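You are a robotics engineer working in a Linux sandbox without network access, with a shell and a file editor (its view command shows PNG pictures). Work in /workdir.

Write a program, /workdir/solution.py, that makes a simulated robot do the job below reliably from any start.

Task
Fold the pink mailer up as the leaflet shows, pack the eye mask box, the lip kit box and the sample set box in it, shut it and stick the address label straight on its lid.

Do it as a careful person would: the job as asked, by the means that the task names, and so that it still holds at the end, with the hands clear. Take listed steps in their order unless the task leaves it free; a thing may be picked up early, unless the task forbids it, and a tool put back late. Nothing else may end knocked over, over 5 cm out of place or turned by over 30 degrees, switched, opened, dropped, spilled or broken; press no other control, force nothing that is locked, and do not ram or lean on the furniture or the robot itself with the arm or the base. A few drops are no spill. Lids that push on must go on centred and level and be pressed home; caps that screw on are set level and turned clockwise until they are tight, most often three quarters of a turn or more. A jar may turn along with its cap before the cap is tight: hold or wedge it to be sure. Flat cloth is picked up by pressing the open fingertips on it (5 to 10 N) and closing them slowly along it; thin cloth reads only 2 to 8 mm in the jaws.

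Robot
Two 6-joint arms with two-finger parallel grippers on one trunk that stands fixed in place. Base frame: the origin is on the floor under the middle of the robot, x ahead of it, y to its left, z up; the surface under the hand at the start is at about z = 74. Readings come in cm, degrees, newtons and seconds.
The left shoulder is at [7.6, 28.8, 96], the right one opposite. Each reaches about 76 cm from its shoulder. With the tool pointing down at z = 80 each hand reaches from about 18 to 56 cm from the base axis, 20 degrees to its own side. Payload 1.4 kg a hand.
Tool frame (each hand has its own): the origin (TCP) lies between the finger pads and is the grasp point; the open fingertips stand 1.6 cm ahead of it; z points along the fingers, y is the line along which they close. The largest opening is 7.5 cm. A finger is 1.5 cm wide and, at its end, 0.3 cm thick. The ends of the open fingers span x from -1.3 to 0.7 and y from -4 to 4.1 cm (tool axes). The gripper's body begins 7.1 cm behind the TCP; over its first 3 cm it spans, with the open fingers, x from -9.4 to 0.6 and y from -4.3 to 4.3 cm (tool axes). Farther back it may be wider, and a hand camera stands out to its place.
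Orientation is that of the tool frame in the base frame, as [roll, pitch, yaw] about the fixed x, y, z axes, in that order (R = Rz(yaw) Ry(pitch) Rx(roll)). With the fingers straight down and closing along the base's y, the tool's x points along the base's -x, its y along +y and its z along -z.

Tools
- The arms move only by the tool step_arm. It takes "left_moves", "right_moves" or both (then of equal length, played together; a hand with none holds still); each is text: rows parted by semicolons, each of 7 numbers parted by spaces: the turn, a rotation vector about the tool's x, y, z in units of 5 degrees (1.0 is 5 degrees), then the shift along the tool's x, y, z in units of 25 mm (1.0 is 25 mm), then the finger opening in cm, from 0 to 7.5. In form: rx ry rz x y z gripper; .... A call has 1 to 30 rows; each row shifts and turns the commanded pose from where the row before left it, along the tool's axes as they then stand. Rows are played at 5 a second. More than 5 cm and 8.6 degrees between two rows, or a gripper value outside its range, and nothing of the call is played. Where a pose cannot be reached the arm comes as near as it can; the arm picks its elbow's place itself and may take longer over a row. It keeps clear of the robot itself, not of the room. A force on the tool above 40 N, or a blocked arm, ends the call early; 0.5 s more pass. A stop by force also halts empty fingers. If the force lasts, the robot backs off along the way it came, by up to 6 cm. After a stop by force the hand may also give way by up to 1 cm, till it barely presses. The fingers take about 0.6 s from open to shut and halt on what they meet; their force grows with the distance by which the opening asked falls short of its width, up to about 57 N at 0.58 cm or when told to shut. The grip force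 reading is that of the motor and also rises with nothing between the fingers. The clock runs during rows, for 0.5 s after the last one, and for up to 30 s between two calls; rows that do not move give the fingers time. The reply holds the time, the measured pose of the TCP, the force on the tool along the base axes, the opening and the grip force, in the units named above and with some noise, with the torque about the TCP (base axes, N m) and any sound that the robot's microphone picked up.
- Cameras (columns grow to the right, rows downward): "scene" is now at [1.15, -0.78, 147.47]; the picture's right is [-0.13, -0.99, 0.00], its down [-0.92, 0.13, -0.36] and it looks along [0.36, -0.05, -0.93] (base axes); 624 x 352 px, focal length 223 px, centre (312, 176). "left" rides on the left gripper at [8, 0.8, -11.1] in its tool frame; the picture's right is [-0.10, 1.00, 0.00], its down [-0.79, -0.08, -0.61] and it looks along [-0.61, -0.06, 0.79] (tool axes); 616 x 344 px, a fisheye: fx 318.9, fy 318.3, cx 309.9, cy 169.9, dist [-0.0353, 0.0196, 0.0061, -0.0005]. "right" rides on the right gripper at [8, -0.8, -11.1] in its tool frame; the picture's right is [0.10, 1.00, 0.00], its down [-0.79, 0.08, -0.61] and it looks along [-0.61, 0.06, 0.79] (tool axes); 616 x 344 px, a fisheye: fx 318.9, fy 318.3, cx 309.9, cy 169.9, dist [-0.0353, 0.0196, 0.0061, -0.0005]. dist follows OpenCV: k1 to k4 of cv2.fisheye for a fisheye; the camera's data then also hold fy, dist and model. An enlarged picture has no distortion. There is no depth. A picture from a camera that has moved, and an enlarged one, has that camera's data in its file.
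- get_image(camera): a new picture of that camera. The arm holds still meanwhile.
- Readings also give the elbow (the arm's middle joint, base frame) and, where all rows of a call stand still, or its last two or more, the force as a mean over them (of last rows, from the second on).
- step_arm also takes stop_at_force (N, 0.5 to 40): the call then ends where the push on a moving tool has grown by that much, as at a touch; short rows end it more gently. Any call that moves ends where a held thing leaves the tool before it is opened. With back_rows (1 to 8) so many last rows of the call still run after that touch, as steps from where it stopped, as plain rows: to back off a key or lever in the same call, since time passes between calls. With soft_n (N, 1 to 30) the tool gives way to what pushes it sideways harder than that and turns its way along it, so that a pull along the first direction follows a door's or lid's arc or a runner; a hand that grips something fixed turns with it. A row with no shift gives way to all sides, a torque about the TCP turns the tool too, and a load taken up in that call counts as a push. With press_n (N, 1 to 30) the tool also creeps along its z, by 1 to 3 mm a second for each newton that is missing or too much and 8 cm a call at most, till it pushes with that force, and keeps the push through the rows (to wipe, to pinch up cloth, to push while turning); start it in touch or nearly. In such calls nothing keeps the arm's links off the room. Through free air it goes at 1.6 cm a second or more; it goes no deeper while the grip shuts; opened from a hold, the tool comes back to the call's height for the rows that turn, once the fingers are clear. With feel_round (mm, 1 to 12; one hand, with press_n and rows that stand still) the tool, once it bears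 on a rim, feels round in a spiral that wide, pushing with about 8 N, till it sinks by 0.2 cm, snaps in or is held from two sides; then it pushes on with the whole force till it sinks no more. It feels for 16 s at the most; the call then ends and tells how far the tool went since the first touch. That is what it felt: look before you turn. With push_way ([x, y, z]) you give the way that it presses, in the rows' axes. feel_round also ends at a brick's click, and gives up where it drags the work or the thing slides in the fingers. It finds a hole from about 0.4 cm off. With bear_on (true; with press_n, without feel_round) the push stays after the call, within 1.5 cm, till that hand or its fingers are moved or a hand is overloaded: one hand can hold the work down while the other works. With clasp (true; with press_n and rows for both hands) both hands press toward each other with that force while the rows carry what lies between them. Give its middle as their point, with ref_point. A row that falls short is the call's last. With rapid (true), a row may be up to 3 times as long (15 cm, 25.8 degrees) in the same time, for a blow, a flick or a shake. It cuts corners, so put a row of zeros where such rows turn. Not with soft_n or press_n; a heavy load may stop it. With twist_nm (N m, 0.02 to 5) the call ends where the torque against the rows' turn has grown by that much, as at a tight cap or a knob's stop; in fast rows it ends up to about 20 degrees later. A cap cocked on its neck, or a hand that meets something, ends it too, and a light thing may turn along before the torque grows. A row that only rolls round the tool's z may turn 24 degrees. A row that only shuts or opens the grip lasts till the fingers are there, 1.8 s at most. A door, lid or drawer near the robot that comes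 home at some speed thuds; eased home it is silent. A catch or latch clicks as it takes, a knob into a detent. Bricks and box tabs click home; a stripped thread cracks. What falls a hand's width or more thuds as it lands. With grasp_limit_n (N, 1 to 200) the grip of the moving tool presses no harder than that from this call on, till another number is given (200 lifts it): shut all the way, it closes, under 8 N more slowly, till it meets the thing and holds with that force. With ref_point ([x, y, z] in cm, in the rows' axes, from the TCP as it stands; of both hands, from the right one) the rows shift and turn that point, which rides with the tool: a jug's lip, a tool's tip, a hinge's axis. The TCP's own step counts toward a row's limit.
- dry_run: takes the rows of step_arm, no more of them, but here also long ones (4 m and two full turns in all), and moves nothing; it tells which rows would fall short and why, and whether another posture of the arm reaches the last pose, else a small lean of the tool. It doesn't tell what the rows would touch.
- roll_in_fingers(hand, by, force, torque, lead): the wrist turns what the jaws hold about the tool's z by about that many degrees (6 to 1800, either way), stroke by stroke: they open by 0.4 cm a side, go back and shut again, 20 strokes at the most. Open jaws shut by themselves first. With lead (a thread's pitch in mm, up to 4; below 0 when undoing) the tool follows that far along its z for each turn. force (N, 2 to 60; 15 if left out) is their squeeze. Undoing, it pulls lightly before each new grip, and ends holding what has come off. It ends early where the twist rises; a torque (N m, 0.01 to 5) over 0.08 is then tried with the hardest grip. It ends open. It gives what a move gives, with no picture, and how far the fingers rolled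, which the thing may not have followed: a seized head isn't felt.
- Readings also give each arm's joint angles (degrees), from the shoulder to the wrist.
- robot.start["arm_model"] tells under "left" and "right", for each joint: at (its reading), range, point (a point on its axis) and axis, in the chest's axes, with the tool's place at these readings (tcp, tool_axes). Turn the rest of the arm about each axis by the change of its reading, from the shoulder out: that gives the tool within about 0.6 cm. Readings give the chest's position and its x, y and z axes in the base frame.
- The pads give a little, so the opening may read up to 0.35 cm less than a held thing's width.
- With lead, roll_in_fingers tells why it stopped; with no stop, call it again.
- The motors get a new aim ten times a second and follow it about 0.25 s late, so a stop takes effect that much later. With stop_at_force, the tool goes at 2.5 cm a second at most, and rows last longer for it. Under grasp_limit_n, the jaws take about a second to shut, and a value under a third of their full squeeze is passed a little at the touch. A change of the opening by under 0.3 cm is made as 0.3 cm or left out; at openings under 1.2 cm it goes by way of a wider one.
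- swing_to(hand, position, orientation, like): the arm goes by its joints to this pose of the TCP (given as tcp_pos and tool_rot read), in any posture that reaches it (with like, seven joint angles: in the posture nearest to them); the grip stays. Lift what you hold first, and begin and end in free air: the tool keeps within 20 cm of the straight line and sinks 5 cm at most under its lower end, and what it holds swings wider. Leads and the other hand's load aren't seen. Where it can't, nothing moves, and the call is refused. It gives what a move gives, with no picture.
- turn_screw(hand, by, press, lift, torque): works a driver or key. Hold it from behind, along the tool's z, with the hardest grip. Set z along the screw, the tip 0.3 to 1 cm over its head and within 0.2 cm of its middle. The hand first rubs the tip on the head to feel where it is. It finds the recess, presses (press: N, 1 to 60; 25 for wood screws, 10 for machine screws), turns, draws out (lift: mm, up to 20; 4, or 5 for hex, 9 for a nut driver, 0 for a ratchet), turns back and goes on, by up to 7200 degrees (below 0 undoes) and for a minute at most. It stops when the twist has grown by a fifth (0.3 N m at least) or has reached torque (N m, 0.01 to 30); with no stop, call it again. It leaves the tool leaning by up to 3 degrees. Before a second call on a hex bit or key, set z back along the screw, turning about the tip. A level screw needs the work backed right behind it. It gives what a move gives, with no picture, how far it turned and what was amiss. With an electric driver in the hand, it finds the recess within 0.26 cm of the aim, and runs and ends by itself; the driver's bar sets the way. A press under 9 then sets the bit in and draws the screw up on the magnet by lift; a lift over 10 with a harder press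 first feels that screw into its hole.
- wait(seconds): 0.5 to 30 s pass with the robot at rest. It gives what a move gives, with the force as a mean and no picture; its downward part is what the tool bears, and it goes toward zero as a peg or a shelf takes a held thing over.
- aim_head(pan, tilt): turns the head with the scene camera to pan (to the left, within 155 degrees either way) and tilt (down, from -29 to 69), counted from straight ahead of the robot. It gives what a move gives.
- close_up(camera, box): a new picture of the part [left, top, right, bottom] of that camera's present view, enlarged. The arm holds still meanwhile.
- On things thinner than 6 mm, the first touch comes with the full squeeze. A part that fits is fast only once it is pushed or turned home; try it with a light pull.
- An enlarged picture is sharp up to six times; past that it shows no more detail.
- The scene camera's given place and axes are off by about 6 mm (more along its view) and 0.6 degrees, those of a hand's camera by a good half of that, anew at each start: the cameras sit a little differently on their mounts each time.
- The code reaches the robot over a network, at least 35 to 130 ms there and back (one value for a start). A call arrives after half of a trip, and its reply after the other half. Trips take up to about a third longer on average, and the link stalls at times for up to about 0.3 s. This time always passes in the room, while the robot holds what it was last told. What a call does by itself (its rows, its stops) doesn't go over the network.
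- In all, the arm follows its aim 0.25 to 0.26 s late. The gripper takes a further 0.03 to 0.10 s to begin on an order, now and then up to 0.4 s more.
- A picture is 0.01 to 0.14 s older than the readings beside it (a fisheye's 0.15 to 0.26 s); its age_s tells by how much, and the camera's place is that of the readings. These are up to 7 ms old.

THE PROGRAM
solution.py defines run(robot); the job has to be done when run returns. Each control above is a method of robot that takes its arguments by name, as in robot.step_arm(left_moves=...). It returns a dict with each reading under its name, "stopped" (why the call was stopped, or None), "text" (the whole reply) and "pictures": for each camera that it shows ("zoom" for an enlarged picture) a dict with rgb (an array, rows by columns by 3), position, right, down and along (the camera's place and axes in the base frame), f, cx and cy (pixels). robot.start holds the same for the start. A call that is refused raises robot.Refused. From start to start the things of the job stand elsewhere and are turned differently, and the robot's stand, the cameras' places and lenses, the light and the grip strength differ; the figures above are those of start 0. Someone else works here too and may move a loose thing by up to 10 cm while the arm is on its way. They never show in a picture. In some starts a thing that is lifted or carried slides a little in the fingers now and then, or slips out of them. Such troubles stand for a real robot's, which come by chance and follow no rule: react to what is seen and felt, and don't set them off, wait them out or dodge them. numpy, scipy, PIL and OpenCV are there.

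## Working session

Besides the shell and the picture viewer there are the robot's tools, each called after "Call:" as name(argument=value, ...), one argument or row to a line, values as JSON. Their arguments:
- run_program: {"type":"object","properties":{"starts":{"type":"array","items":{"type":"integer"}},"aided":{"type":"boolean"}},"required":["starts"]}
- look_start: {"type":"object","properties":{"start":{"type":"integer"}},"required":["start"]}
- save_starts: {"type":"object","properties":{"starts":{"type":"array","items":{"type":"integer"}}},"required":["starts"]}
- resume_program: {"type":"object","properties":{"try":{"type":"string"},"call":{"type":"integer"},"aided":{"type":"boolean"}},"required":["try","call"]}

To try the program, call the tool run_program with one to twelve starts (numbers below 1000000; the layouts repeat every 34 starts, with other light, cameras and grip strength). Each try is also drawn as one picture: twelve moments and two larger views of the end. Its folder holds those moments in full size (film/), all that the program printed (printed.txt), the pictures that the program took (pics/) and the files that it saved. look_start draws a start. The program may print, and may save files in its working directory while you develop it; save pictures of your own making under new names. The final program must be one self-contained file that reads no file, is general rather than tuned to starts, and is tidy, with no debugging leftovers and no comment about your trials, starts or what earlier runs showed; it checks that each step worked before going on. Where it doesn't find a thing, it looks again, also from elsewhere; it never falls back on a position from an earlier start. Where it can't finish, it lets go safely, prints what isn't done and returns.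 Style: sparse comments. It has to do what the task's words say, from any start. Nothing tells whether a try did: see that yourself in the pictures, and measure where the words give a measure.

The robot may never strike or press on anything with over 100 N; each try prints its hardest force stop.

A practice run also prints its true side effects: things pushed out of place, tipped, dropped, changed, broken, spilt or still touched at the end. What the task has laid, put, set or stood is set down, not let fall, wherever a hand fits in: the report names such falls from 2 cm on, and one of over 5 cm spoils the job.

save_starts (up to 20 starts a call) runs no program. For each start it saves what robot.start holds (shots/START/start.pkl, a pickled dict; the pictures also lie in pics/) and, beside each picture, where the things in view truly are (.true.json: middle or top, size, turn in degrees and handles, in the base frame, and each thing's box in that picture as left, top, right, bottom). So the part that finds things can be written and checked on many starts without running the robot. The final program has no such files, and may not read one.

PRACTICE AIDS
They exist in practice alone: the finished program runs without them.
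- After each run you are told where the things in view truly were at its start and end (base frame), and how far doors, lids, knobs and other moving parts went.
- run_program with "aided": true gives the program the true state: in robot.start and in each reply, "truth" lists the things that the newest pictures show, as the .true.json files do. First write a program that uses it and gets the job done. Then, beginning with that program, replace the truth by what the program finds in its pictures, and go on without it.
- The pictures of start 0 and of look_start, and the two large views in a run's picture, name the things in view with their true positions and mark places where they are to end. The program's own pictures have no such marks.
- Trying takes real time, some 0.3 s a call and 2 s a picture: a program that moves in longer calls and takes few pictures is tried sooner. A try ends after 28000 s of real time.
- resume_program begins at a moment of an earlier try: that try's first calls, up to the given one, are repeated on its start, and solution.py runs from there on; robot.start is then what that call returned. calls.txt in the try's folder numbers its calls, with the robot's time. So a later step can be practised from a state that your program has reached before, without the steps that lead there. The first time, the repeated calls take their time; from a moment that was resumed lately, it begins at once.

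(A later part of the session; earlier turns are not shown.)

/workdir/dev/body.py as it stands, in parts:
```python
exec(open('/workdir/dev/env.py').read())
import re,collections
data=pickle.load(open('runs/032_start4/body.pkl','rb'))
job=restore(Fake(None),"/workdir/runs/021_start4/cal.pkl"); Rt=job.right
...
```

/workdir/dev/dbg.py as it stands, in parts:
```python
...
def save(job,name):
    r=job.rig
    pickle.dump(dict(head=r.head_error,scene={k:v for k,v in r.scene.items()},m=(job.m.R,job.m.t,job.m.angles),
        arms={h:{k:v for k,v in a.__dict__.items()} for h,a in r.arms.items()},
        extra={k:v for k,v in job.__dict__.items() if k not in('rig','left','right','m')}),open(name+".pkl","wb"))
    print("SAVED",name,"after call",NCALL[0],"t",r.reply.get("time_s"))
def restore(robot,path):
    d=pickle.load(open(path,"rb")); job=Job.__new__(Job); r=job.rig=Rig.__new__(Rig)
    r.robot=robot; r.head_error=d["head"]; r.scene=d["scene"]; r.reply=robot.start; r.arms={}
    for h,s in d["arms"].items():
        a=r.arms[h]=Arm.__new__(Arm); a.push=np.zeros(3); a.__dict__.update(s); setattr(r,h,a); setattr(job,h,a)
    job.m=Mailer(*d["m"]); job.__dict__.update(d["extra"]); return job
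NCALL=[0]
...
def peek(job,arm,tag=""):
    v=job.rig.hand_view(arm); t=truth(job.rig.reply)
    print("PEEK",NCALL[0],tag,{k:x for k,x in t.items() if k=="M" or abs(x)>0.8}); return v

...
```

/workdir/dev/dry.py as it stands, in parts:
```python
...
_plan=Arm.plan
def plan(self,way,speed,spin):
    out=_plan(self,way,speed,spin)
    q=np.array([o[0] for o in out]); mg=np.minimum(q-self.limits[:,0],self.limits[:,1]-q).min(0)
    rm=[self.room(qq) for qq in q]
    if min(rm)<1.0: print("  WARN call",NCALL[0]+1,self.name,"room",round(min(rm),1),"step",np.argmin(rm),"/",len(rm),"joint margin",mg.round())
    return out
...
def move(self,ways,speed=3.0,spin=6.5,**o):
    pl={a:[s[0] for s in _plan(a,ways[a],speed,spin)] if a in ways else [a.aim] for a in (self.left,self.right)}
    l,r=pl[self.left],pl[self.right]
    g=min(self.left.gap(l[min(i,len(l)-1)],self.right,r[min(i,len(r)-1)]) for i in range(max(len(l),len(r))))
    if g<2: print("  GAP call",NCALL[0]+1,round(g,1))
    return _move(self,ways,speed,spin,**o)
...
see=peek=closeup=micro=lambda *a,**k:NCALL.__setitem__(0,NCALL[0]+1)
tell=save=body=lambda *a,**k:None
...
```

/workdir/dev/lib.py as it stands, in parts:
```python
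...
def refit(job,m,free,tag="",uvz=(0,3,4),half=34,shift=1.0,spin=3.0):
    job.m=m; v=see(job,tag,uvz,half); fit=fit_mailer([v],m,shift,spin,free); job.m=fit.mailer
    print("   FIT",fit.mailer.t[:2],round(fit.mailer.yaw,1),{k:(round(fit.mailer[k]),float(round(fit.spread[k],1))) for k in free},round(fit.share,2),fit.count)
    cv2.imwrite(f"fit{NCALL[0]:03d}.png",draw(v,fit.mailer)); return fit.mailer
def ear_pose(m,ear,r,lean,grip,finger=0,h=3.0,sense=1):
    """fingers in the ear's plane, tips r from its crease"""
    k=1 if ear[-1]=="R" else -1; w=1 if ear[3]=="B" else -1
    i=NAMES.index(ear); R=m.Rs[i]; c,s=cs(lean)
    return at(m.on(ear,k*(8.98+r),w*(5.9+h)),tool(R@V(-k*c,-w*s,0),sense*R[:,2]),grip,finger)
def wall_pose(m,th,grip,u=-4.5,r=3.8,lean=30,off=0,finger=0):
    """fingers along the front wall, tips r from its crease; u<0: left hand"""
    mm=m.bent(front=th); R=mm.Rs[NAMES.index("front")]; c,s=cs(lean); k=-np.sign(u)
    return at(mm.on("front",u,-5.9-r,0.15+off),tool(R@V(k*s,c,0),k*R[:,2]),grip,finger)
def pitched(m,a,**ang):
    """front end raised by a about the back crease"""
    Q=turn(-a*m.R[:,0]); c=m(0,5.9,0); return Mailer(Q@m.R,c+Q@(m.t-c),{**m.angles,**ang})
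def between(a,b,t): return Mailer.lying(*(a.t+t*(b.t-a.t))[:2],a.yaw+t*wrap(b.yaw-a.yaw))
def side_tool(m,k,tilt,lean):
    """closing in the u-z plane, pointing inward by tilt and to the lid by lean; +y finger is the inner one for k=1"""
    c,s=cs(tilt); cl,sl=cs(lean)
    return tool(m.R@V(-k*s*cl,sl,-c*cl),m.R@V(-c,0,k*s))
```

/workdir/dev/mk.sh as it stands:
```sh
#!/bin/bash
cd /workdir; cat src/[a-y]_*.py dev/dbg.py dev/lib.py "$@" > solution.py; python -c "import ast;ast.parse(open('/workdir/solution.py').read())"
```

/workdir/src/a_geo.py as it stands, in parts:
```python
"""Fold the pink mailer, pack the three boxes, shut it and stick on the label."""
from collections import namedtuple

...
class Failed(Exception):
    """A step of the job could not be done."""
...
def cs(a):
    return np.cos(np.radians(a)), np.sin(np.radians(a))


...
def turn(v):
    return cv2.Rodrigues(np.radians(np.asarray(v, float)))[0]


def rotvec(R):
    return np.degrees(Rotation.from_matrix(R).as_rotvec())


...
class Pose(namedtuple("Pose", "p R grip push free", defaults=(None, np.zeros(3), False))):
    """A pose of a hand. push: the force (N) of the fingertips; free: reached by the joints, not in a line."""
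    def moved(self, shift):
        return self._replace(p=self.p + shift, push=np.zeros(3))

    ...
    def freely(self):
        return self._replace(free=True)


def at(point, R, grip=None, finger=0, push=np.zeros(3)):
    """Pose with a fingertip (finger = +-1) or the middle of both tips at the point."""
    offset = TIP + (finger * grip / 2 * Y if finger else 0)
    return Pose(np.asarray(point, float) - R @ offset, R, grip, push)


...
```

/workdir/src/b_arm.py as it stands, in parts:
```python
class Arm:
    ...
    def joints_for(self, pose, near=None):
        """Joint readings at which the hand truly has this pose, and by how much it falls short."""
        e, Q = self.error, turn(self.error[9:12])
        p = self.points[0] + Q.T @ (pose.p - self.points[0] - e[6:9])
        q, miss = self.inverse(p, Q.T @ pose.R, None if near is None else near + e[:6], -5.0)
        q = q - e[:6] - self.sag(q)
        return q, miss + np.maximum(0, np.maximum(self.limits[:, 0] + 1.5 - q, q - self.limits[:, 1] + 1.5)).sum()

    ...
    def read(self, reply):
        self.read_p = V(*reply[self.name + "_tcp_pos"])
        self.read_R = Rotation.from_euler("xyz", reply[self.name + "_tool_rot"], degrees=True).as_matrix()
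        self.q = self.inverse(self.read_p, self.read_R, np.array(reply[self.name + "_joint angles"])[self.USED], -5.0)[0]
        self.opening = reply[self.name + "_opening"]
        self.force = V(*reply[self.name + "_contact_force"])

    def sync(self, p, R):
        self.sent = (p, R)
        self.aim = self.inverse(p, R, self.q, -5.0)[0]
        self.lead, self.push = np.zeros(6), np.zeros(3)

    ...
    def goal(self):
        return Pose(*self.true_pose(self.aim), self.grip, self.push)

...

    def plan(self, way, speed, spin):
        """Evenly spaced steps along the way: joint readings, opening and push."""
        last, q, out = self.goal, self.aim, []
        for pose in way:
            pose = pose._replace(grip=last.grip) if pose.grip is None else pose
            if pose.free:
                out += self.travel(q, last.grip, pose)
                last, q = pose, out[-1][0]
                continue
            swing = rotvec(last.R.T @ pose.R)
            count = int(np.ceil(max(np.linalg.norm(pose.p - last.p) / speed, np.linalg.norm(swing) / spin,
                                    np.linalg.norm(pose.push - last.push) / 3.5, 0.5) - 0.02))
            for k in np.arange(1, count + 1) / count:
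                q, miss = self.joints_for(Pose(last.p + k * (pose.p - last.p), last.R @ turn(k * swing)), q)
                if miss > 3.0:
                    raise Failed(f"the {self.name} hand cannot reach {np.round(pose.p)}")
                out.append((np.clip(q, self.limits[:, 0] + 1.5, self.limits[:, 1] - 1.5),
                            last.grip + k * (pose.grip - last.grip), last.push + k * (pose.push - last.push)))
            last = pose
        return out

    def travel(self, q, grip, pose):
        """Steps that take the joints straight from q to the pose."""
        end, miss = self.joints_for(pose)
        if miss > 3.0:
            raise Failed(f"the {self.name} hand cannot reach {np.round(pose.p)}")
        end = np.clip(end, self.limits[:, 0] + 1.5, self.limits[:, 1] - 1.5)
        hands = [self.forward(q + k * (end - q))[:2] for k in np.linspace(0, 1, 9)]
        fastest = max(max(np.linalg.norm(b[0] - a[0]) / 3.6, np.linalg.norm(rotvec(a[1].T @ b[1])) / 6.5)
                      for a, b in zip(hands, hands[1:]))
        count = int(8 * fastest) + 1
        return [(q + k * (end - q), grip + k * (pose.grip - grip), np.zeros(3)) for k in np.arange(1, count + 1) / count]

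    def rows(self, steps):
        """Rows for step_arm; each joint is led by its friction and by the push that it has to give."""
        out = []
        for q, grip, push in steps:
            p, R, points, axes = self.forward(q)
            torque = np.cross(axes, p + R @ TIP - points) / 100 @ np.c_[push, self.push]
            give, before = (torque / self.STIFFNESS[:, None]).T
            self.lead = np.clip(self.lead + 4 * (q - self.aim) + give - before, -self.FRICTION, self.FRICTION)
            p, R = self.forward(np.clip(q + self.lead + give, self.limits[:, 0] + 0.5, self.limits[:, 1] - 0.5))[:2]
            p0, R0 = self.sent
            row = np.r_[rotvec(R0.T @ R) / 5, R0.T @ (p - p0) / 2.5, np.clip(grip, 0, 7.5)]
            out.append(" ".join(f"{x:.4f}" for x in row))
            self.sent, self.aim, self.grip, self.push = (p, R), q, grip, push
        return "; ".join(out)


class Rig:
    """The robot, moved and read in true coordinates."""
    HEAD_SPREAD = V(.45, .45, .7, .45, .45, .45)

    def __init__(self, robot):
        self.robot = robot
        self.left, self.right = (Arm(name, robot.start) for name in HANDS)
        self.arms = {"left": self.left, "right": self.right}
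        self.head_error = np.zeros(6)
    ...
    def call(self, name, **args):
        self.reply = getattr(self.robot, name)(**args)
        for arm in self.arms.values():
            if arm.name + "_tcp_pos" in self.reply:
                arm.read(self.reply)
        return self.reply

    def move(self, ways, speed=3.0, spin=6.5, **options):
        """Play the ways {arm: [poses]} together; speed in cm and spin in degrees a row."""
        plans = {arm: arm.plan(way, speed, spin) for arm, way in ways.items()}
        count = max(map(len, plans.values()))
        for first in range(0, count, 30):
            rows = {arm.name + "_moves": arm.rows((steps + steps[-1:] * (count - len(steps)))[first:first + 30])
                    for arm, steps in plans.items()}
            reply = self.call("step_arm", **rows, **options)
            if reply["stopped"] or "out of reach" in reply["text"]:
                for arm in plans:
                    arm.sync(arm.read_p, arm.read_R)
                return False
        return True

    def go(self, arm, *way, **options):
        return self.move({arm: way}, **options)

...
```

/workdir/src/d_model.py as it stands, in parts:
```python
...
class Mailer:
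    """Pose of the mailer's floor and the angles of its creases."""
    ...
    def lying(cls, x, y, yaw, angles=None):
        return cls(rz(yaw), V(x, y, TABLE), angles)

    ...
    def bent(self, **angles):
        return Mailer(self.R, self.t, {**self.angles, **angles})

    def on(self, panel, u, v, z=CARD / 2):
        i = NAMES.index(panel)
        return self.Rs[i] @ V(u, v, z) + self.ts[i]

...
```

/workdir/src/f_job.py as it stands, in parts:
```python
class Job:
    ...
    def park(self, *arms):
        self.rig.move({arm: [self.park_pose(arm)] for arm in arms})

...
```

View /workdir/m1.png

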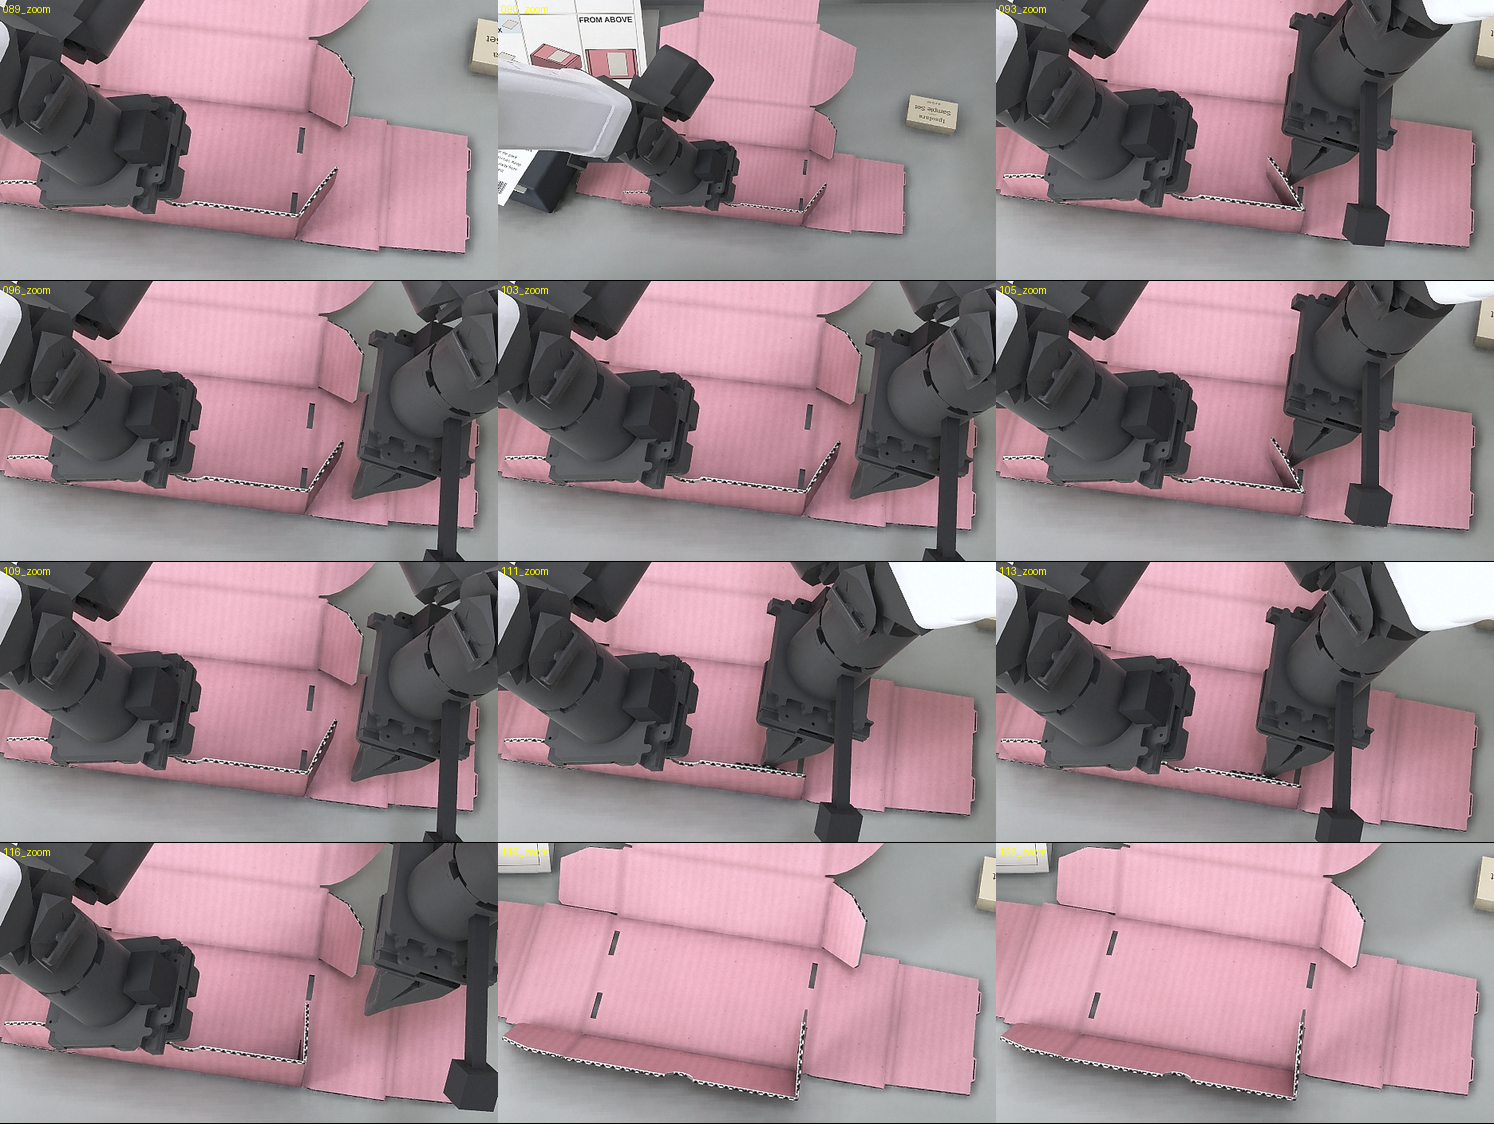

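```bash
cd /workdir && cat runs/036_start4/printed.txt | cut -c1-220 | tail -8; cat runs/034_start4/printed.txt | cut -c1-230 | tail -22
cat > dev/e.py <<'EOF'
def run(robot):
    job=restore(robot,"/workdir/runs/034_start4/ear.pkl"); NCALL[0]=32; rig=job.rig
    L,Rt=job.left,job.right
    m1=Mailer.lying(36,1,-113); m2=Mailer.lying(39,0,-88)
    def ep(mm,a,th,g=0,lean=34,f=0,h=3.6): return ear_pose(mm.bent(earBR=a,back=th),"earBR",2.4,lean,g,f,h=h)
    def sweep(th,g=0): return ep(between(m1,m2,np.clip((th-20)/70,0,1)),np.interp(th,(0,60,90,115),(42,22,10,0)),th,g)
    rig.go(Rt,*[sweep(th) for th in range(10,141,10)]); job.m=m2
    def probe(tag):
        see(job,tag+" max")
        rig.go(Rt,*[sweep(th) for th in range(130,79,-10)],sweep(80,3.5),sweep(80,3.5),sweep(80,3.5)); see(job,tag+" rest")
        rig.go(Rt,sweep(80,2),sweep(80),sweep(80),*[sweep(th) for th in range(90,141,10)],sweep(145))
    rig.call("wait",seconds=20); probe("20")
    rig.call("wait",seconds=30); probe("50")
    for i in range(2): rig.call("wait",seconds=30)
    probe("110")
    rig.go(Rt,sweep(155)); rig.call("wait",seconds=30); see(job,"hard max")
    rig.go(Rt,*[sweep(th) for th in range(140,79,-10)],sweep(80,3.5),sweep(80,3.5),sweep(80,3.5)); see(job,"hard rest")
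    rig.call("wait",seconds=30); see(job,"30 later"); save(job,"creep")
EOF
dev/mk.sh dev/e.py && python dev/dry.py
```

```text
SEE 81 max {'M': ([40.9, 1.6, 74.2], -99.0, 0), 'earFR': 122.5, 'front': 82.1, 'earFL': 1.3, 'earBR': 54.9, 'back': 46.7}
SEE 84 rest30s {'M': ([40.9, 1.6, 74.2], -99.0, 0), 'earFR': 71.5, 'front': 82.1, 'earFL': 1.3, 'earBR': 54.9, 'back': 46.7}
 [85] right tip [ 5.4  -5.74  3.88] goal [ 5.43 -6.76  3.79] F [ 0.42  3.3  -0.9 ] dq [-0.52 -0.28  0.06 -1.56  1.05 -0.18] open 0.0
SEE 86 far {'M': ([40.7, 1.7, 74.1], -99.0, 0), 'earFR': 172.0, 'front': 82.4, 'earFL': 1.3, 'earBR': 54.9, 'back': 46.8}
SEE 88 farther {'M': ([40.2, 1.6, 74.1], -101.0, 0), 'earFR': 172.0, 'front': 82.2, 'earFL': 1.3, 'earBR': 54.8, 'back': 47.8}
SEE 90 rest far {'M': ([40.3, 1.7, 74.2], -100.0, 0), 'front': 83.0, 'earFL': 1.3, 'earFR': 94.6, 'earBR': 54.8, 'back': 48.2}
SEE 93 released {'M': ([41.6, 1.3, 74.2], -101.0, 0), 'earFL': 1.3, 'earFR': 94.6, 'earBR': 54.8}
SEE 95 later {'M': ([41.6, 1.3, 74.2], -101.0, 0), 'earFL': 1.3, 'earFR': 94.6, 'earBR': 54.8}
lift [22] right tip [12.29  8.69  4.3 ] goal [12.04  8.78  4.65] F [5.48 1.21 3.1 ] dq [ 0.07  0.46  0.05 -0.04  0.73 -0.05] open 4.06
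MICRO 23  {'M': ([36.6, -5.0, 74.1], -91.0, 0), 'earBR': 48.0}
MICRO 25  {'M': ([36.6, -5.0, 74.1], -91.0, 0), 'earBR': 20.1}
in [26] right tip [11.05  8.52  1.22] goal [10.77  8.78  1.75] F [ 1.85  2.34 -1.4 ] dq [-0.16  0.6   0.08  0.18  0.51 -0.26] open 4.03
MICRO 27  {'M': ([36.6, -5.0, 74.1], -91.0, 0), 'earBR': 35.6}
shut [28] right tip [10.67  8.59  1.82] goal [10.68  8.79  1.84] F [-1.24 -2.93  1.1 ] dq [ 0.08 -0.07  0.2   0.22  0.1  -0.16] open 0.2
regrasp [31] right tip [10.44  9.65  2.39] goal [10.77  9.49  1.75] F [ 0.51 -1.96  0.2 ] dq [ 0.13 -0.4  -0.57  0.68 -0.8  -0.17] open 0.2
SEE 32  {'M': ([38.3, 1.3, 74.5], -110.0, 1), 'earBR': 40.4, 'back': -0.9, 'lid': 1.7}
SAVED ear after call 32 t None
60 [33] right tip [10.86  6.07  3.89] goal [11.21  6.91  3.71] F [-0.05  2.32 -1.1 ] dq [ 0.11  0.46 -0.31  1.42 -1.89  1.73] open 0.2
SEE 34  {'M': ([38.2, 1.4, 74.8], -96.0, 6), 'earBR': 23.6, 'wingR': -5.2, 'back': 49.0, 'lid': -1.9, 'front': 4.9}
100 [35] right tip [10.96  4.61  3.78] goal [11.37  5.02  3.64] F [-0.12  2.21  0.5 ] dq [ 0.01  0.28 -0.1   0.11 -1.76  1.57] open 0.2
SEE 36  {'M': ([38.2, 0.4, 75.0], -81.0, 5), 'earBR': 13.9, 'wingR': -14.0, 'back': 92.8, 'lid': -2.1, 'front': 4.1}
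125 [37] right tip [10.87  3.46  3.49] goal [11.38  3.83  3.09] F [0.63 0.78 2.4 ] dq [-0.14 -0.03 -0.18  0.04 -2.56  1.17] open 0.2
SEE 38  {'M': ([37.6, 0.7, 75.1], -83.0, 4), 'earBR': 7.7, 'outerR': -3.7, 'wingR': -17.2, 'back': 122.5, 'lid': -4.0, 'front': 1.3}
140 [39] right tip [10.9   2.55  2.53] goal [11.38  3.14  2.46] F [0.91 0.17 1.7 ] dq [-0.28 -0.12 -0.2   0.92 -2.86  1.13] open 0.2
SEE 40  {'M': ([37.7, 1.3, 74.6], -88.0, 3), 'earBR': 1.7, 'outerR': -2.7, 'wingR': -22.3, 'back': 134.2, 'lid': -4.1, 'front': 3.0}
SEE 42  {'M': ([40.4, 0.6, 76.1], -84.0, 17), 'earBR': 19.5, 'outerR': -2.0, 'wingR': -8.4, 'back': 56.7, 'lid': -2.4, 'front': 1.3}
PEEK 44  {'M': ([40.4, 0.5, 76.1], -84.0, 17), 'earBR': 19.5, 'outerR': -2.0, 'wingR': -8.4, 'earFL': 1.4, 'front': 1.3, 'back': 56.7, 'lid': -2.4}
SAVED pitched after call 44 t None
  WARN call 33 right room 0.9 step 27 / 28 joint margin [151.  56.  26.  13.  31.  41.]
  WARN call 38 right room 0.6 step 15 / 16 joint margin [156.  66.  25.   2.  31.  40.]
  WARN call 41 right room 0.9 step 0 / 16 joint margin [156.  72.  27.  13.  31.  41.]
  WARN call 43 right room 0.6 step 15 / 16 joint margin [156.  66.  25.   2.  31.  40.]
  WARN call 47 right room 0.9 step 0 / 16 joint margin [156.  72.  27.  13.  31.  41.]
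  WARN call 49 right room 0.6 step 15 / 16 joint margin [156.  66.  25.   2.  31.  40.]Traceback (most recent call last):
  File "/workdir/dev/dry.py", line 30, in <module>
    run(Dry()); print("dry ok",NCALL[0])
    ~~~^^^^^^^
  File "<string>", line 896, in run
  File "<string>", line 318, in go
  File "/workdir/dev/dry.py", line 21, in move
    pl={a:[s[0] for s in _plan(a,ways[a],speed,spin)] if a in ways else [a.aim] for a in (self.left,self.right)}
                         ~~~~~^^^^^^^^^^^^^^^^^^^^^^
  File "<string>", line 250, in plan
Failed: the right hand cannot reach [ 41. -13.  76.]
```

```bash
cd /workdir && sed -i 's/rig.go(Rt,sweep(155));/rig.go(Rt,sweep(148));/' dev/e.py && dev/mk.sh dev/e.py && python dev/dry.py | tail -3
```

```text
  WARN call 43 right room 0.6 step 15 / 16 joint margin [156.  66.  25.   2.  31.  40.]
  WARN call 47 right room 0.9 step 0 / 16 joint margin [156.  72.  27.  13.  31.  41.]
  WARN call 49 right room 0.6 step 15 / 16 joint margin [156.  66.  25.   2.  31.  40.]Traceback (most recent call last):
  File "/workdir/dev/dry.py", line 30, in <module>
    run(Dry()); print("dry ok",NCALL[0])
    ~~~^^^^^^^
  File "<string>", line 896, in run
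  File "<string>", line 318, in go
  File "/workdir/dev/dry.py", line 21, in move
    pl={a:[s[0] for s in _plan(a,ways[a],speed,spin)] if a in ways else [a.aim] for a in (self.left,self.right)}
                         ~~~~~^^^^^^^^^^^^^^^^^^^^^^
  File "<string>", line 250, in plan
Failed: the right hand cannot reach [ 42. -13.  77.]
```

```bash
cd /workdir && sed -i 's/m2=Mailer.lying(39,0,-88)/m2=Mailer.lying(38,0,-80)/' dev/e.py && dev/mk.sh dev/e.py && python dev/dry.py | tail -8
```

```text
  WARN call 38 right room 0.7 step 16 / 17 joint margin [157.  69.  31.  17.  28.  31.]
  WARN call 41 right room 1.0 step 0 / 17 joint margin [157.  73.  33.  29.  28.  31.]
  WARN call 43 right room 0.7 step 16 / 17 joint margin [157.  69.  31.  17.  28.  31.]
  WARN call 47 right room 1.0 step 0 / 17 joint margin [157.  73.  33.  29.  28.  31.]
  WARN call 49 right room 0.7 step 16 / 17 joint margin [157.  69.  31.  17.  28.  31.]
  WARN call 50 right room 0.5 step 0 / 1 joint margin [157.  66.  30.  11.  28.  31.]
  WARN call 53 right room 0.8 step 0 / 18 joint margin [157.  70.  31.  20.  28.  31.]
dry ok 56
```

Call:
resume_program(
  try="034_start4",
  call=32,
  aided=true,
)

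```text
start 4: the program ran to its end; ended at 270 s after 24 calls; force stops 0; side effects: none; picture: runs/037_start4/film.png
truly, at the start (base frame, cm): pink mailer middle [36.6, -5.0, 74.1], turned -91.0 degrees; eye mask box middle [46.0, -43.1, 74.8], turned -52.0 degrees; pink mailer inside top [37.0, -5.0, 74.3], turned -91.0 degrees; lip kit box middle [29.1, -38.5, 74.8], turned -45.0 degrees; sample set box middle [51.3, -26.4, 74.8], turned 76.0 degrees; address label middle [39.3, 32.5, 81.5], turned -111.0 degrees; pink mailer right inner wall middle [36.3, -24.4, 74.1], turned to 0.0 degrees (shut 90.0, open 0.0); label feeder middle [42.6, 31.2, 77.7], turned -111.0 degrees; pink mailer right wall top middle [36.4, -21.0, 74.1], turned to 0.0 degrees (shut 90.0, open 0.0); pink mailer right front ear middle [27.5, -16.5, 74.1], turned to -0.0 degrees (shut 90.0, open 0.0); pink mailer right outer wall middle [36.4, -17.5, 74.1], turned to -0.0 degrees (shut 90.0, open 0.0); pink mailer right back ear middle [45.4, -16.8, 74.1], turned to 0.0 degrees (shut 90.0, open 0.0); pink mailer front wall middle [27.6, -4.9, 74.1], turned to 0.0 degrees (shut 90.0, open 0.0); pink mailer left inner wall middle [37.0, 14.4, 74.1], turned to 0.0 degrees (shut 90.0, open 0.0); mailer leaflet middle [63.4, 36.2, 87.3], turned -90.0 degrees; pink mailer left wall top middle [36.9, 11.0, 74.1], turned to 0.0 degrees (shut 90.0, open 0.0)
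truly, at the end (base frame, cm): pink mailer middle [38.1, 0.7, 74.2], turned -80.0 degrees; eye mask box middle [46.0, -43.1, 74.8], turned -52.0 degrees; pink mailer inside top [38.5, 0.8, 74.3], turned -80.0 degrees; lip kit box middle [29.1, -38.5, 74.8], turned -45.0 degrees; sample set box middle [51.3, -26.4, 74.8], turned 76.0 degrees; address label middle [39.3, 32.5, 81.5], turned -111.0 degrees; pink mailer right back ear middle [46.0, -9.6, 77.2], turned to 13.8 degrees (shut 90.0, open 0.0); pink mailer right outer wall middle [40.3, -11.6, 74.2], turned to -0.0 degrees (shut 90.0, open 0.0); pink mailer right wall top middle [40.9, -15.0, 74.2], turned to 1.1 degrees (shut 90.0, open 0.0); pink mailer right inner wall middle [41.6, -18.4, 74.3], turned to 0.7 degrees (shut 90.0, open 0.0); pink mailer right lid wing middle [48.8, -8.0, 85.9], turned to -10.0 degrees (shut 90.0, open 0.0); pink mailer back wall middle [44.5, 1.9, 77.2], turned to 78.1 degrees (shut 90.0, open 0.0); pink mailer right front ear middle [31.4, -12.3, 74.3], turned to 1.3 degrees (shut 90.0, open 0.0); pink mailer lid middle [46.5, 2.3, 85.9], turned to -1.7 degrees (shut 90.0, open 0.0); pink mailer front wall middle [29.2, -0.9, 74.2], turned to 1.2 degrees (shut 90.0, open 0.0); pink mailer tuck flap middle [48.4, 2.6, 94.2], turned to 0.0 degrees (shut 90.0, open 0.0)
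truly, parts that move: pink mailer right inner wall turns from 90 (shut) to 0 (open) degrees: 0 at the start, 0 to 0.9 on the way, 0.7 at the end; pink mailer right wall top turns from 90 (shut) to 0 (open) degrees: 0 at the start, 0 to 1.2 on the way, 1.1 at the end; pink mailer right front ear turns from 90 (shut) to 0 (open) degrees: -0 at the start, -0 to 1.9 on the way, 1.3 at the end; pink mailer right outer wall turns from 90 (shut) to 0 (open) degrees: -0 at the start, -3.6 to 1.6 on the way, -0 at the end; pink mailer right back ear turns from 90 (shut) to 0 (open) degrees: 0 at the start, -2.4 to 48 on the way, 13.8 at the end; pink mailer front wall turns from 90 (shut) to 0 (open) degrees: 0 at the start, 0 to 7.3 on the way, 1.2 at the end; pink mailer left inner wall turns from 90 (shut) to 0 (open) degrees: 0 at the start, 0 to 0 on the way, 0 at the end; pink mailer left wall top turns from 90 (shut) to 0 (open) degrees: 0 at the start, 0 to 0 on the way, -0 at the end
SEE 35 20 max {'M': ([36.7, 1.1, 74.7], -80.0, 4), 'earBR': 2.4, 'outerR': -3.1, 'topR': 1.2, 'innerR': 0.9, 'wingR': -20.8, 'back': 133.5, 'lid': -5.0, 'front': 3.6}
SEE 37 20 rest {'M': ([38.0, 0.0, 74.1], -77.0, 0), 'earBR': 18.6, 'topR': 0.9, 'wingR': -9.4, 'back': 75.7, 'lid': -1.1, 'front': 1.3}
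SEE 40 50 max {'M': ([38.2, 1.5, 75.1], -80.0, 6), 'earBR': -1.2, 'topR': 0.9, 'wingR': -21.6, 'earFR': 1.3, 'back': 138.0, 'lid': -5.0, 'front': 5.3}
SEE 42 50 rest {'M': ([38.3, 0.7, 74.1], -80.0, 0), 'earBR': 15.1, 'topR': 0.9, 'wingR': -10.0, 'back': 76.8, 'earFR': 1.2, 'lid': -1.7, 'front': 1.3}
SEE 46 110 max {'M': ([38.4, 1.5, 75.1], -80.0, 6), 'earBR': -1.2, 'topR': 1.0, 'wingR': -21.1, 'earFR': 1.4, 'back': 138.0, 'lid': -5.2, 'front': 5.1}
SEE 48 110 rest {'M': ([38.3, 0.9, 74.1], -81.0, 0), 'earBR': 15.0, 'topR': 1.0, 'wingR': -10.0, 'back': 76.4, 'earFR': 1.3, 'lid': -1.7, 'front': 1.2}
SEE 52 hard max {'M': ([38.3, 1.7, 75.3], -80.0, 8), 'earBR': -2.4, 'outerR': 1.6, 'topR': 1.1, 'wingR': -20.7, 'earFR': 1.9, 'back': 138.9, 'lid': -4.6, 'front': 7.3}
SEE 54 hard rest {'M': ([38.1, 0.7, 74.2], -80.0, 0), 'earBR': 13.8, 'topR': 1.1, 'wingR': -10.0, 'back': 78.1, 'earFR': 1.3, 'lid': -1.7, 'front': 1.2}
SEE 56 30 later {'M': ([38.1, 0.7, 74.2], -80.0, 0), 'earBR': 13.8, 'topR': 1.1, 'wingR': -10.0, 'back': 78.1, 'earFR': 1.3, 'lid': -1.7, 'front': 1.2}
SAVED creep after call 56 t None
```

```bash
cd /workdir
cat >> dev/lib.py <<'EOF'
def rolled(m,k,a,shift=np.zeros(3)):
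    """floor tilted by a about the crease of side k"""
    Q=turn(k*a*m.R[:,1]); c=m(9.33*k,0,0); return Mailer(Q@m.R,c+shift+Q@(m.t-c),m.angles)
EOF
cat > dev/e.py <<'EOF'
def run(robot):
    job=restore(robot,"/workdir/runs/037_start4/creep.pkl"); NCALL[0]=56; rig=job.rig
    L,Rt=job.left,job.right; m1=job.m
    def ep(mm,a,th,g=0,lean=34,f=0,h=3.6): return ear_pose(mm.bent(earBR=a,back=th),"earBR",2.4,lean,g,f,h=h)
    m2=job.m=Mailer.lying(39,1,-102)
    rig.go(Rt,ep(m1,14,80,2),*[ep(m1,14,80)]*3,*[ep(between(m1,m2,t),14+10*t,80-40*t) for t in np.linspace(0,1,6)],speed=2,spin=4); see(job)
    mp=pitched(m2,28); wp=lambda g,off:wall_pose(mp,30,g,lean=32,off=off); A=wp(7,-1.5)
    rig.go(L,A.back(6).moved(6*Z).freely(),A.back(6),A,speed=2); peek(job,L)
    rig.go(L,wp(5,-1),wp(3,-.5),wp(1,0),wp(0,0),wp(0,0),wp(0,0)); tell(job,L,"H2")
    m=Mailer.lying(39,1,-96); T=np.linspace(0,1,8)
    rig.move({L:[wall_pose(pitched(between(m2,m,t),28*(1-t)),30+62*t,0,lean=32) for t in T],Rt:[ep(between(m2,m,t),24,40+50*t,1.5) for t in T]},speed=9,spin=8.4); tell(job,L,"down")
    A=Rt.goal._replace(grip=3); rig.go(Rt,A,A,A.back(6)); job.park(Rt)
    m=refit(job,m.bent(front=88,back=75,earBR=15),dict(front=4,back=8,earBR=10,wingR=8)); save(job,"h2")
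    U=m.R[:,0]
    def back(a): return at(m.bent(back=72,earBR=a).on("earBR",8.98+3.5,5.9+1.4,-0.35),side_tool(m,1,45,np.interp(a,(0,130),(0,40))),0)
    S=back(-20)
    rig.go(Rt,S.moved(6*U+6*Z).freely(),S._replace(p=S.p+4*U),S)
    for a0,a1 in ((0,90),(105,165)):
        rig.go(Rt,*[back(a) for a in range(a0,a1+1,15)],speed=2); tell(job,Rt,a1); peek(job,Rt); see(job,uvz=(4,0,3),half=20)
    rig.call("wait",seconds=10)
    rig.go(Rt,*[back(a) for a in range(150,59,-15)],back(60).moved(4*U+6*Z))
    def front(a): c,s=cs(a); return at(m(9+3.6*c+0.4*s,-5.9+3.6*s-0.6*c,3.8),side_tool(m,1,20,np.interp(a,(0,120),(10,0))),0)
    S=front(-30)
    rig.go(Rt,S.moved(8*Z).freely(),S)
    rig.go(Rt,*[front(a) for a in range(-15,181,15)],speed=2); tell(job,Rt,"front"); see(job,uvz=(4,0,3),half=20)
    rig.go(Rt,*[front(a) for a in range(165,59,-15)],front(60).moved(4*U+8*Z)); job.park(Rt); see(job,uvz=(4,0,3),half=20); save(job,"ears")
    m0=Mailer.lying(39,1,-96); m3=Mailer.lying(36,8,-90)
    way=[wall_pose(rolled(between(m0,m3,t),1,48*t),92,0,lean=32) for t in np.linspace(0,1,9)]
    rig.go(L,*way); tell(job,L); see(job); rig.call("wait",seconds=4)
    rig.go(L,*way[::-1]); see(job); save(job,"pre")
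EOF
dev/mk.sh dev/e.py && python dev/dry.py | tail -12
```

```text
dry ok 85
```

Call:
resume_program(
  try="037_start4",
  call=56,
  aided=true,
)

```text
start 4: the program crashed; ended at 283 s after 6 calls; force stops 0; side effects: parcel front is still touched; parcel right back ear is still touched; picture: runs/038_start4/film.png
truly, at the start (base frame, cm): pink mailer middle [36.6, -5.0, 74.1], turned -91.0 degrees; eye mask box middle [46.0, -43.1, 74.8], turned -52.0 degrees; pink mailer inside top [37.0, -5.0, 74.3], turned -91.0 degrees; lip kit box middle [29.1, -38.5, 74.8], turned -45.0 degrees; sample set box middle [51.3, -26.4, 74.8], turned 76.0 degrees; address label middle [39.3, 32.5, 81.5], turned -111.0 degrees; pink mailer right inner wall middle [36.3, -24.4, 74.1], turned to 0.0 degrees (shut 90.0, open 0.0); label feeder middle [42.6, 31.2, 77.7], turned -111.0 degrees; pink mailer right wall top middle [36.4, -21.0, 74.1], turned to 0.0 degrees (shut 90.0, open 0.0); pink mailer right front ear middle [27.5, -16.5, 74.1], turned to -0.0 degrees (shut 90.0, open 0.0); pink mailer right outer wall middle [36.4, -17.5, 74.1], turned to -0.0 degrees (shut 90.0, open 0.0); pink mailer right back ear middle [45.4, -16.8, 74.1], turned to 0.0 degrees (shut 90.0, open 0.0); pink mailer front wall middle [27.6, -4.9, 74.1], turned to 0.0 degrees (shut 90.0, open 0.0); pink mailer left inner wall middle [37.0, 14.4, 74.1], turned to 0.0 degrees (shut 90.0, open 0.0); mailer leaflet middle [63.4, 36.2, 87.3], turned -90.0 degrees; pink mailer left wall top middle [36.9, 11.0, 74.1], turned to 0.0 degrees (shut 90.0, open 0.0)
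truly, at the end (base frame, cm): pink mailer middle [40.3, 1.3, 78.3], turned -96.0 degrees; eye mask box middle [46.0, -43.1, 74.8], turned -52.0 degrees; pink mailer inside top [40.7, 1.3, 78.2], turned -96.0 degrees; lip kit box middle [29.1, -38.5, 74.8], turned -45.0 degrees; sample set box middle [51.3, -26.4, 74.8], turned 76.0 degrees; address label middle [39.3, 32.5, 81.5], turned -111.0 degrees; pink mailer right back ear middle [45.5, -10.4, 77.0], turned to 31.5 degrees (shut 90.0, open 0.0); pink mailer left front ear middle [34.5, 12.9, 85.0], turned to 1.2 degrees (shut 90.0, open 0.0); pink mailer front wall middle [33.3, 1.5, 83.8], turned to 14.6 degrees (shut 90.0, open 0.0); pink mailer right outer wall middle [39.3, -11.1, 77.4], turned to 6.9 degrees (shut 90.0, open 0.0); pink mailer right wall top middle [39.2, -14.6, 77.4], turned to 1.0 degrees (shut 90.0, open 0.0); pink mailer right inner wall middle [39.1, -18.0, 77.5], turned to 0.7 degrees (shut 90.0, open 0.0); pink mailer right lid wing middle [53.7, -11.0, 81.5], turned to -10.0 degrees (shut 90.0, open 0.0); pink mailer left outer wall middle [41.4, 13.7, 79.4], turned to -4.4 degrees (shut 90.0, open 0.0); pink mailer left wall top middle [41.6, 17.2, 79.5], turned to -2.7 degrees (shut 90.0, open 0.0); pink mailer back wall middle [47.6, 0.7, 77.2], turned to 73.7 degrees (shut 90.0, open 0.0)
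truly, parts that move: pink mailer right inner wall turns from 90 (shut) to 0 (open) degrees: 0 at the start, 0 to 0.9 on the way, 0.7 at the end; pink mailer right wall top turns from 90 (shut) to 0 (open) degrees: 0 at the start, 0 to 1.2 on the way, 1 at the end; pink mailer right front ear turns from 90 (shut) to 0 (open) degrees: -0 at the start, -0 to 1.9 on the way, 1.3 at the end; pink mailer right outer wall turns from 90 (shut) to 0 (open) degrees: -0 at the start, -3.6 to 7.3 on the way, 6.9 at the end; pink mailer right back ear turns from 90 (shut) to 0 (open) degrees: 0 at the start, -2.4 to 40.4 on the way, 31.5 at the end; pink mailer front wall turns from 90 (shut) to 0 (open) degrees: 0 at the start, 0 to 14.7 on the way, 14.6 at the end; pink mailer left inner wall turns from 90 (shut) to 0 (open) degrees: 0 at the start, 0 to 0 on the way, 0 at the end; pink mailer left wall top turns from 90 (shut) to 0 (open) degrees: 0 at the start, -3.2 to 0 on the way, -2.7 at the end
SEE 58  {'M': ([39.9, 1.4, 77.8], -95.0, 26), 'earBR': 32.5, 'outerR': 7.3, 'topR': 1.1, 'wingR': -10.0, 'back': 66.5, 'earFR': 1.3, 'lid': -1.8, 'front': 1.1}
PEEK 60  {'M': ([39.9, 1.4, 77.8], -95.0, 27), 'earBR': 32.4, 'earFL': 1.2, 'outerR': 7.2, 'front': 1.1, 'topR': 1.1, 'wingR': -10.0, 'outerL': -6.3, 'topL': -3.2, 'back': 66.5}
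   NOTE 61 stopped in row 3 (left hand): the held thing left the tool; the commanded pose is now the measured one
H2 [61] left tip [-4.38 -6.13  9.16] goal [-4.38 -6.13  9.16] F [-0.71 -0.97  2.3 ] dq [0. 0. 0. 0. 0. 0.] open 0.89
Traceback (most recent call last):
  File "solution.py", line 894, in run
    rig.move({L:[wall_pose(pitched(between(m2,m,t),28*(1-t)),30+62*t,0,lean=32) for t in T],Rt:[ep(between(m2,m,t),24,40+50*t,1.5) for t in T]},speed=9,spin=8.4); tell(job,L,"down")
    ~~~~~~~~^^^^^^^^^^^^^^^^^^^^^^^^^^^^^^^^^^^^^^^^^^^^^^^^^^^^^^^^^^^^^^^^^^^^^^^^^^^^^^^^^^^^^^^^^^^^^^^^^^^^^^^^^^^^^^^^^^^^^^^^^^^^^^^^^^^^^^^^^^^^^^^^^^^^^
  File "solution.py", line 310, in move
    reply = self.call("step_arm", **rows, **options)
  File "solution.py", line 825, in _logged
    r=_call(self,name,**a); NCALL[0]+=1
  File "solution.py", line 297, in call
    self.reply = getattr(self.robot, name)(**args)
                 ~~~~~~~~~~~~~~~~~~~~~~~~~^^^^^^^^
Refused: row 2 steps farther than a row can; nothing moved
```

```bash
cd /workdir && python - <<'EOF'
s=open('src/b_arm.py').read()
old=s[s.index('    def plan(self, way, speed, spin):'):s.index('    def travel(self')]
new='''    def counts(self, way, speed, spin):
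        """How many steps each leg of the way takes."""
        legs = zip([self.goal, *way], way)
        return [int(np.ceil(max(np.linalg.norm(b.p - a.p) / speed, np.linalg.norm(rotvec(a.R.T @ b.R)) / spin,
                                np.linalg.norm(b.push - a.push) / 3.5, 0.5) - 0.02)) for a, b in legs]

    def plan(self, way, counts):
        """Evenly spaced steps along the way: joint readings, opening and push."""
        last, q, out = self.goal, self.aim, []
        for pose, count in zip(way, counts):
            pose = pose._replace(grip=last.grip) if pose.grip is None else pose
            if pose.free:
                out += self.travel(q, last.grip, pose)
                last, q = pose, out[-1][0]
                continue
            swing = rotvec(last.R.T @ pose.R)
            for k in np.arange(1, count + 1) / count:
                q, miss = self.joints_for(Pose(last.p + k * (pose.p - last.p), last.R @ turn(k * swing)), q)
                if miss > 3.0:
                    raise Failed(f"the {self.name} hand cannot reach {np.round(pose.p)}")
                out.append((np.clip(q, self.limits[:, 0] + 1.5, self.limits[:, 1] - 1.5),
                            last.grip + k * (pose.grip - last.grip), last.push + k * (pose.push - last.push)))
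            last = pose
        return out

'''
s=s.replace(old,new)
old=s[s.index('    def move(self, ways'):s.index('    def go(self')]
new='''    def move(self, ways, speed=3.0, spin=6.5, together=False, **options):
        """Play the ways {arm: [poses]}; speed in cm and spin in degrees a row. together: pose for pose in step."""
        counts = {arm: arm.counts(way, speed, spin) for arm, way in ways.items()}
        if together:
            counts = dict.fromkeys(ways, np.max(list(counts.values()), 0))
        plans = {arm: arm.plan(way, counts[arm]) for arm, way in ways.items()}
        count, done, self.heard = max(map(len, plans.values())), 0, ""
        plans = {arm: steps + steps[-1:] * (count - len(steps)) for arm, steps in plans.items()}
        while done < count:
            rows = {arm.name + "_moves": arm.rows(steps[done:done + 30]) for arm, steps in plans.items()}
            reply = self.call("step_arm", **rows, **options)
            self.heard += reply["text"]
            if not reply["stopped"] and "out of reach" not in reply["text"]:
                done += 30
                continue
            for arm in plans:
                arm.sync(arm.read_p, arm.read_R)
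            slip = re.search(r"row (\\d+)[^:]*: the held thing left", reply["text"])
            if not slip:
                return False
            done += max(int(slip[1]) - 1, 1)
        return True

'''
s=s.replace(old,new)
old=s[s.index('    def rows(self, steps):'):s.index('class Rig:')]
new=old.replace('''            row = np.r_[rotvec(R0.T @ R) / 5, R0.T @ (p - p0) / 2.5, np.clip(grip, 0, 7.5)]
''','''            swing, shift = rotvec(R0.T @ R), R0.T @ (p - p0)
            part = 1 / max(1, np.linalg.norm(swing) / 8.5, np.linalg.norm(shift) / 4.9)
            p, R = p0 + part * R0 @ shift, R0 @ turn(part * swing)
            row = np.r_[part * swing / 5, part * shift / 2.5, np.clip(grip, 0, 7.5)]
''')
s=s.replace(old,new)
open('src/b_arm.py','w').write(s)
s=open('src/a_geo.py').read()
s=s.replace('from collections import namedtuple','import re\nfrom collections import namedtuple')
open('src/a_geo.py','w').write(s)
s=open('dev/dry.py').read()
s=s.replace('def plan(self,way,speed,spin):\n    out=_plan(self,way,speed,spin)','def plan(self,way,counts):\n    out=_plan(self,way,counts)')
s=s.replace('_plan(a,ways[a],speed,spin)','_plan(a,ways[a],cn[a])').replace('    pl={a:','    cn={a:a.counts(w,speed,spin) for a,w in ways.items()}\n    if o.get("together"): cn=dict.fromkeys(ways,np.max(list(cn.values()),0))\n    pl={a:')
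open('dev/dry.py','w').write(s)
s=open('dev/e.py').read()
s=s.replace('speed=9,spin=8.4','together=True')
open('dev/e.py','w').write(s)
EOF
dev/mk.sh dev/e.py && python dev/dry.py | tail -12
```

```text
dry ok 85
```

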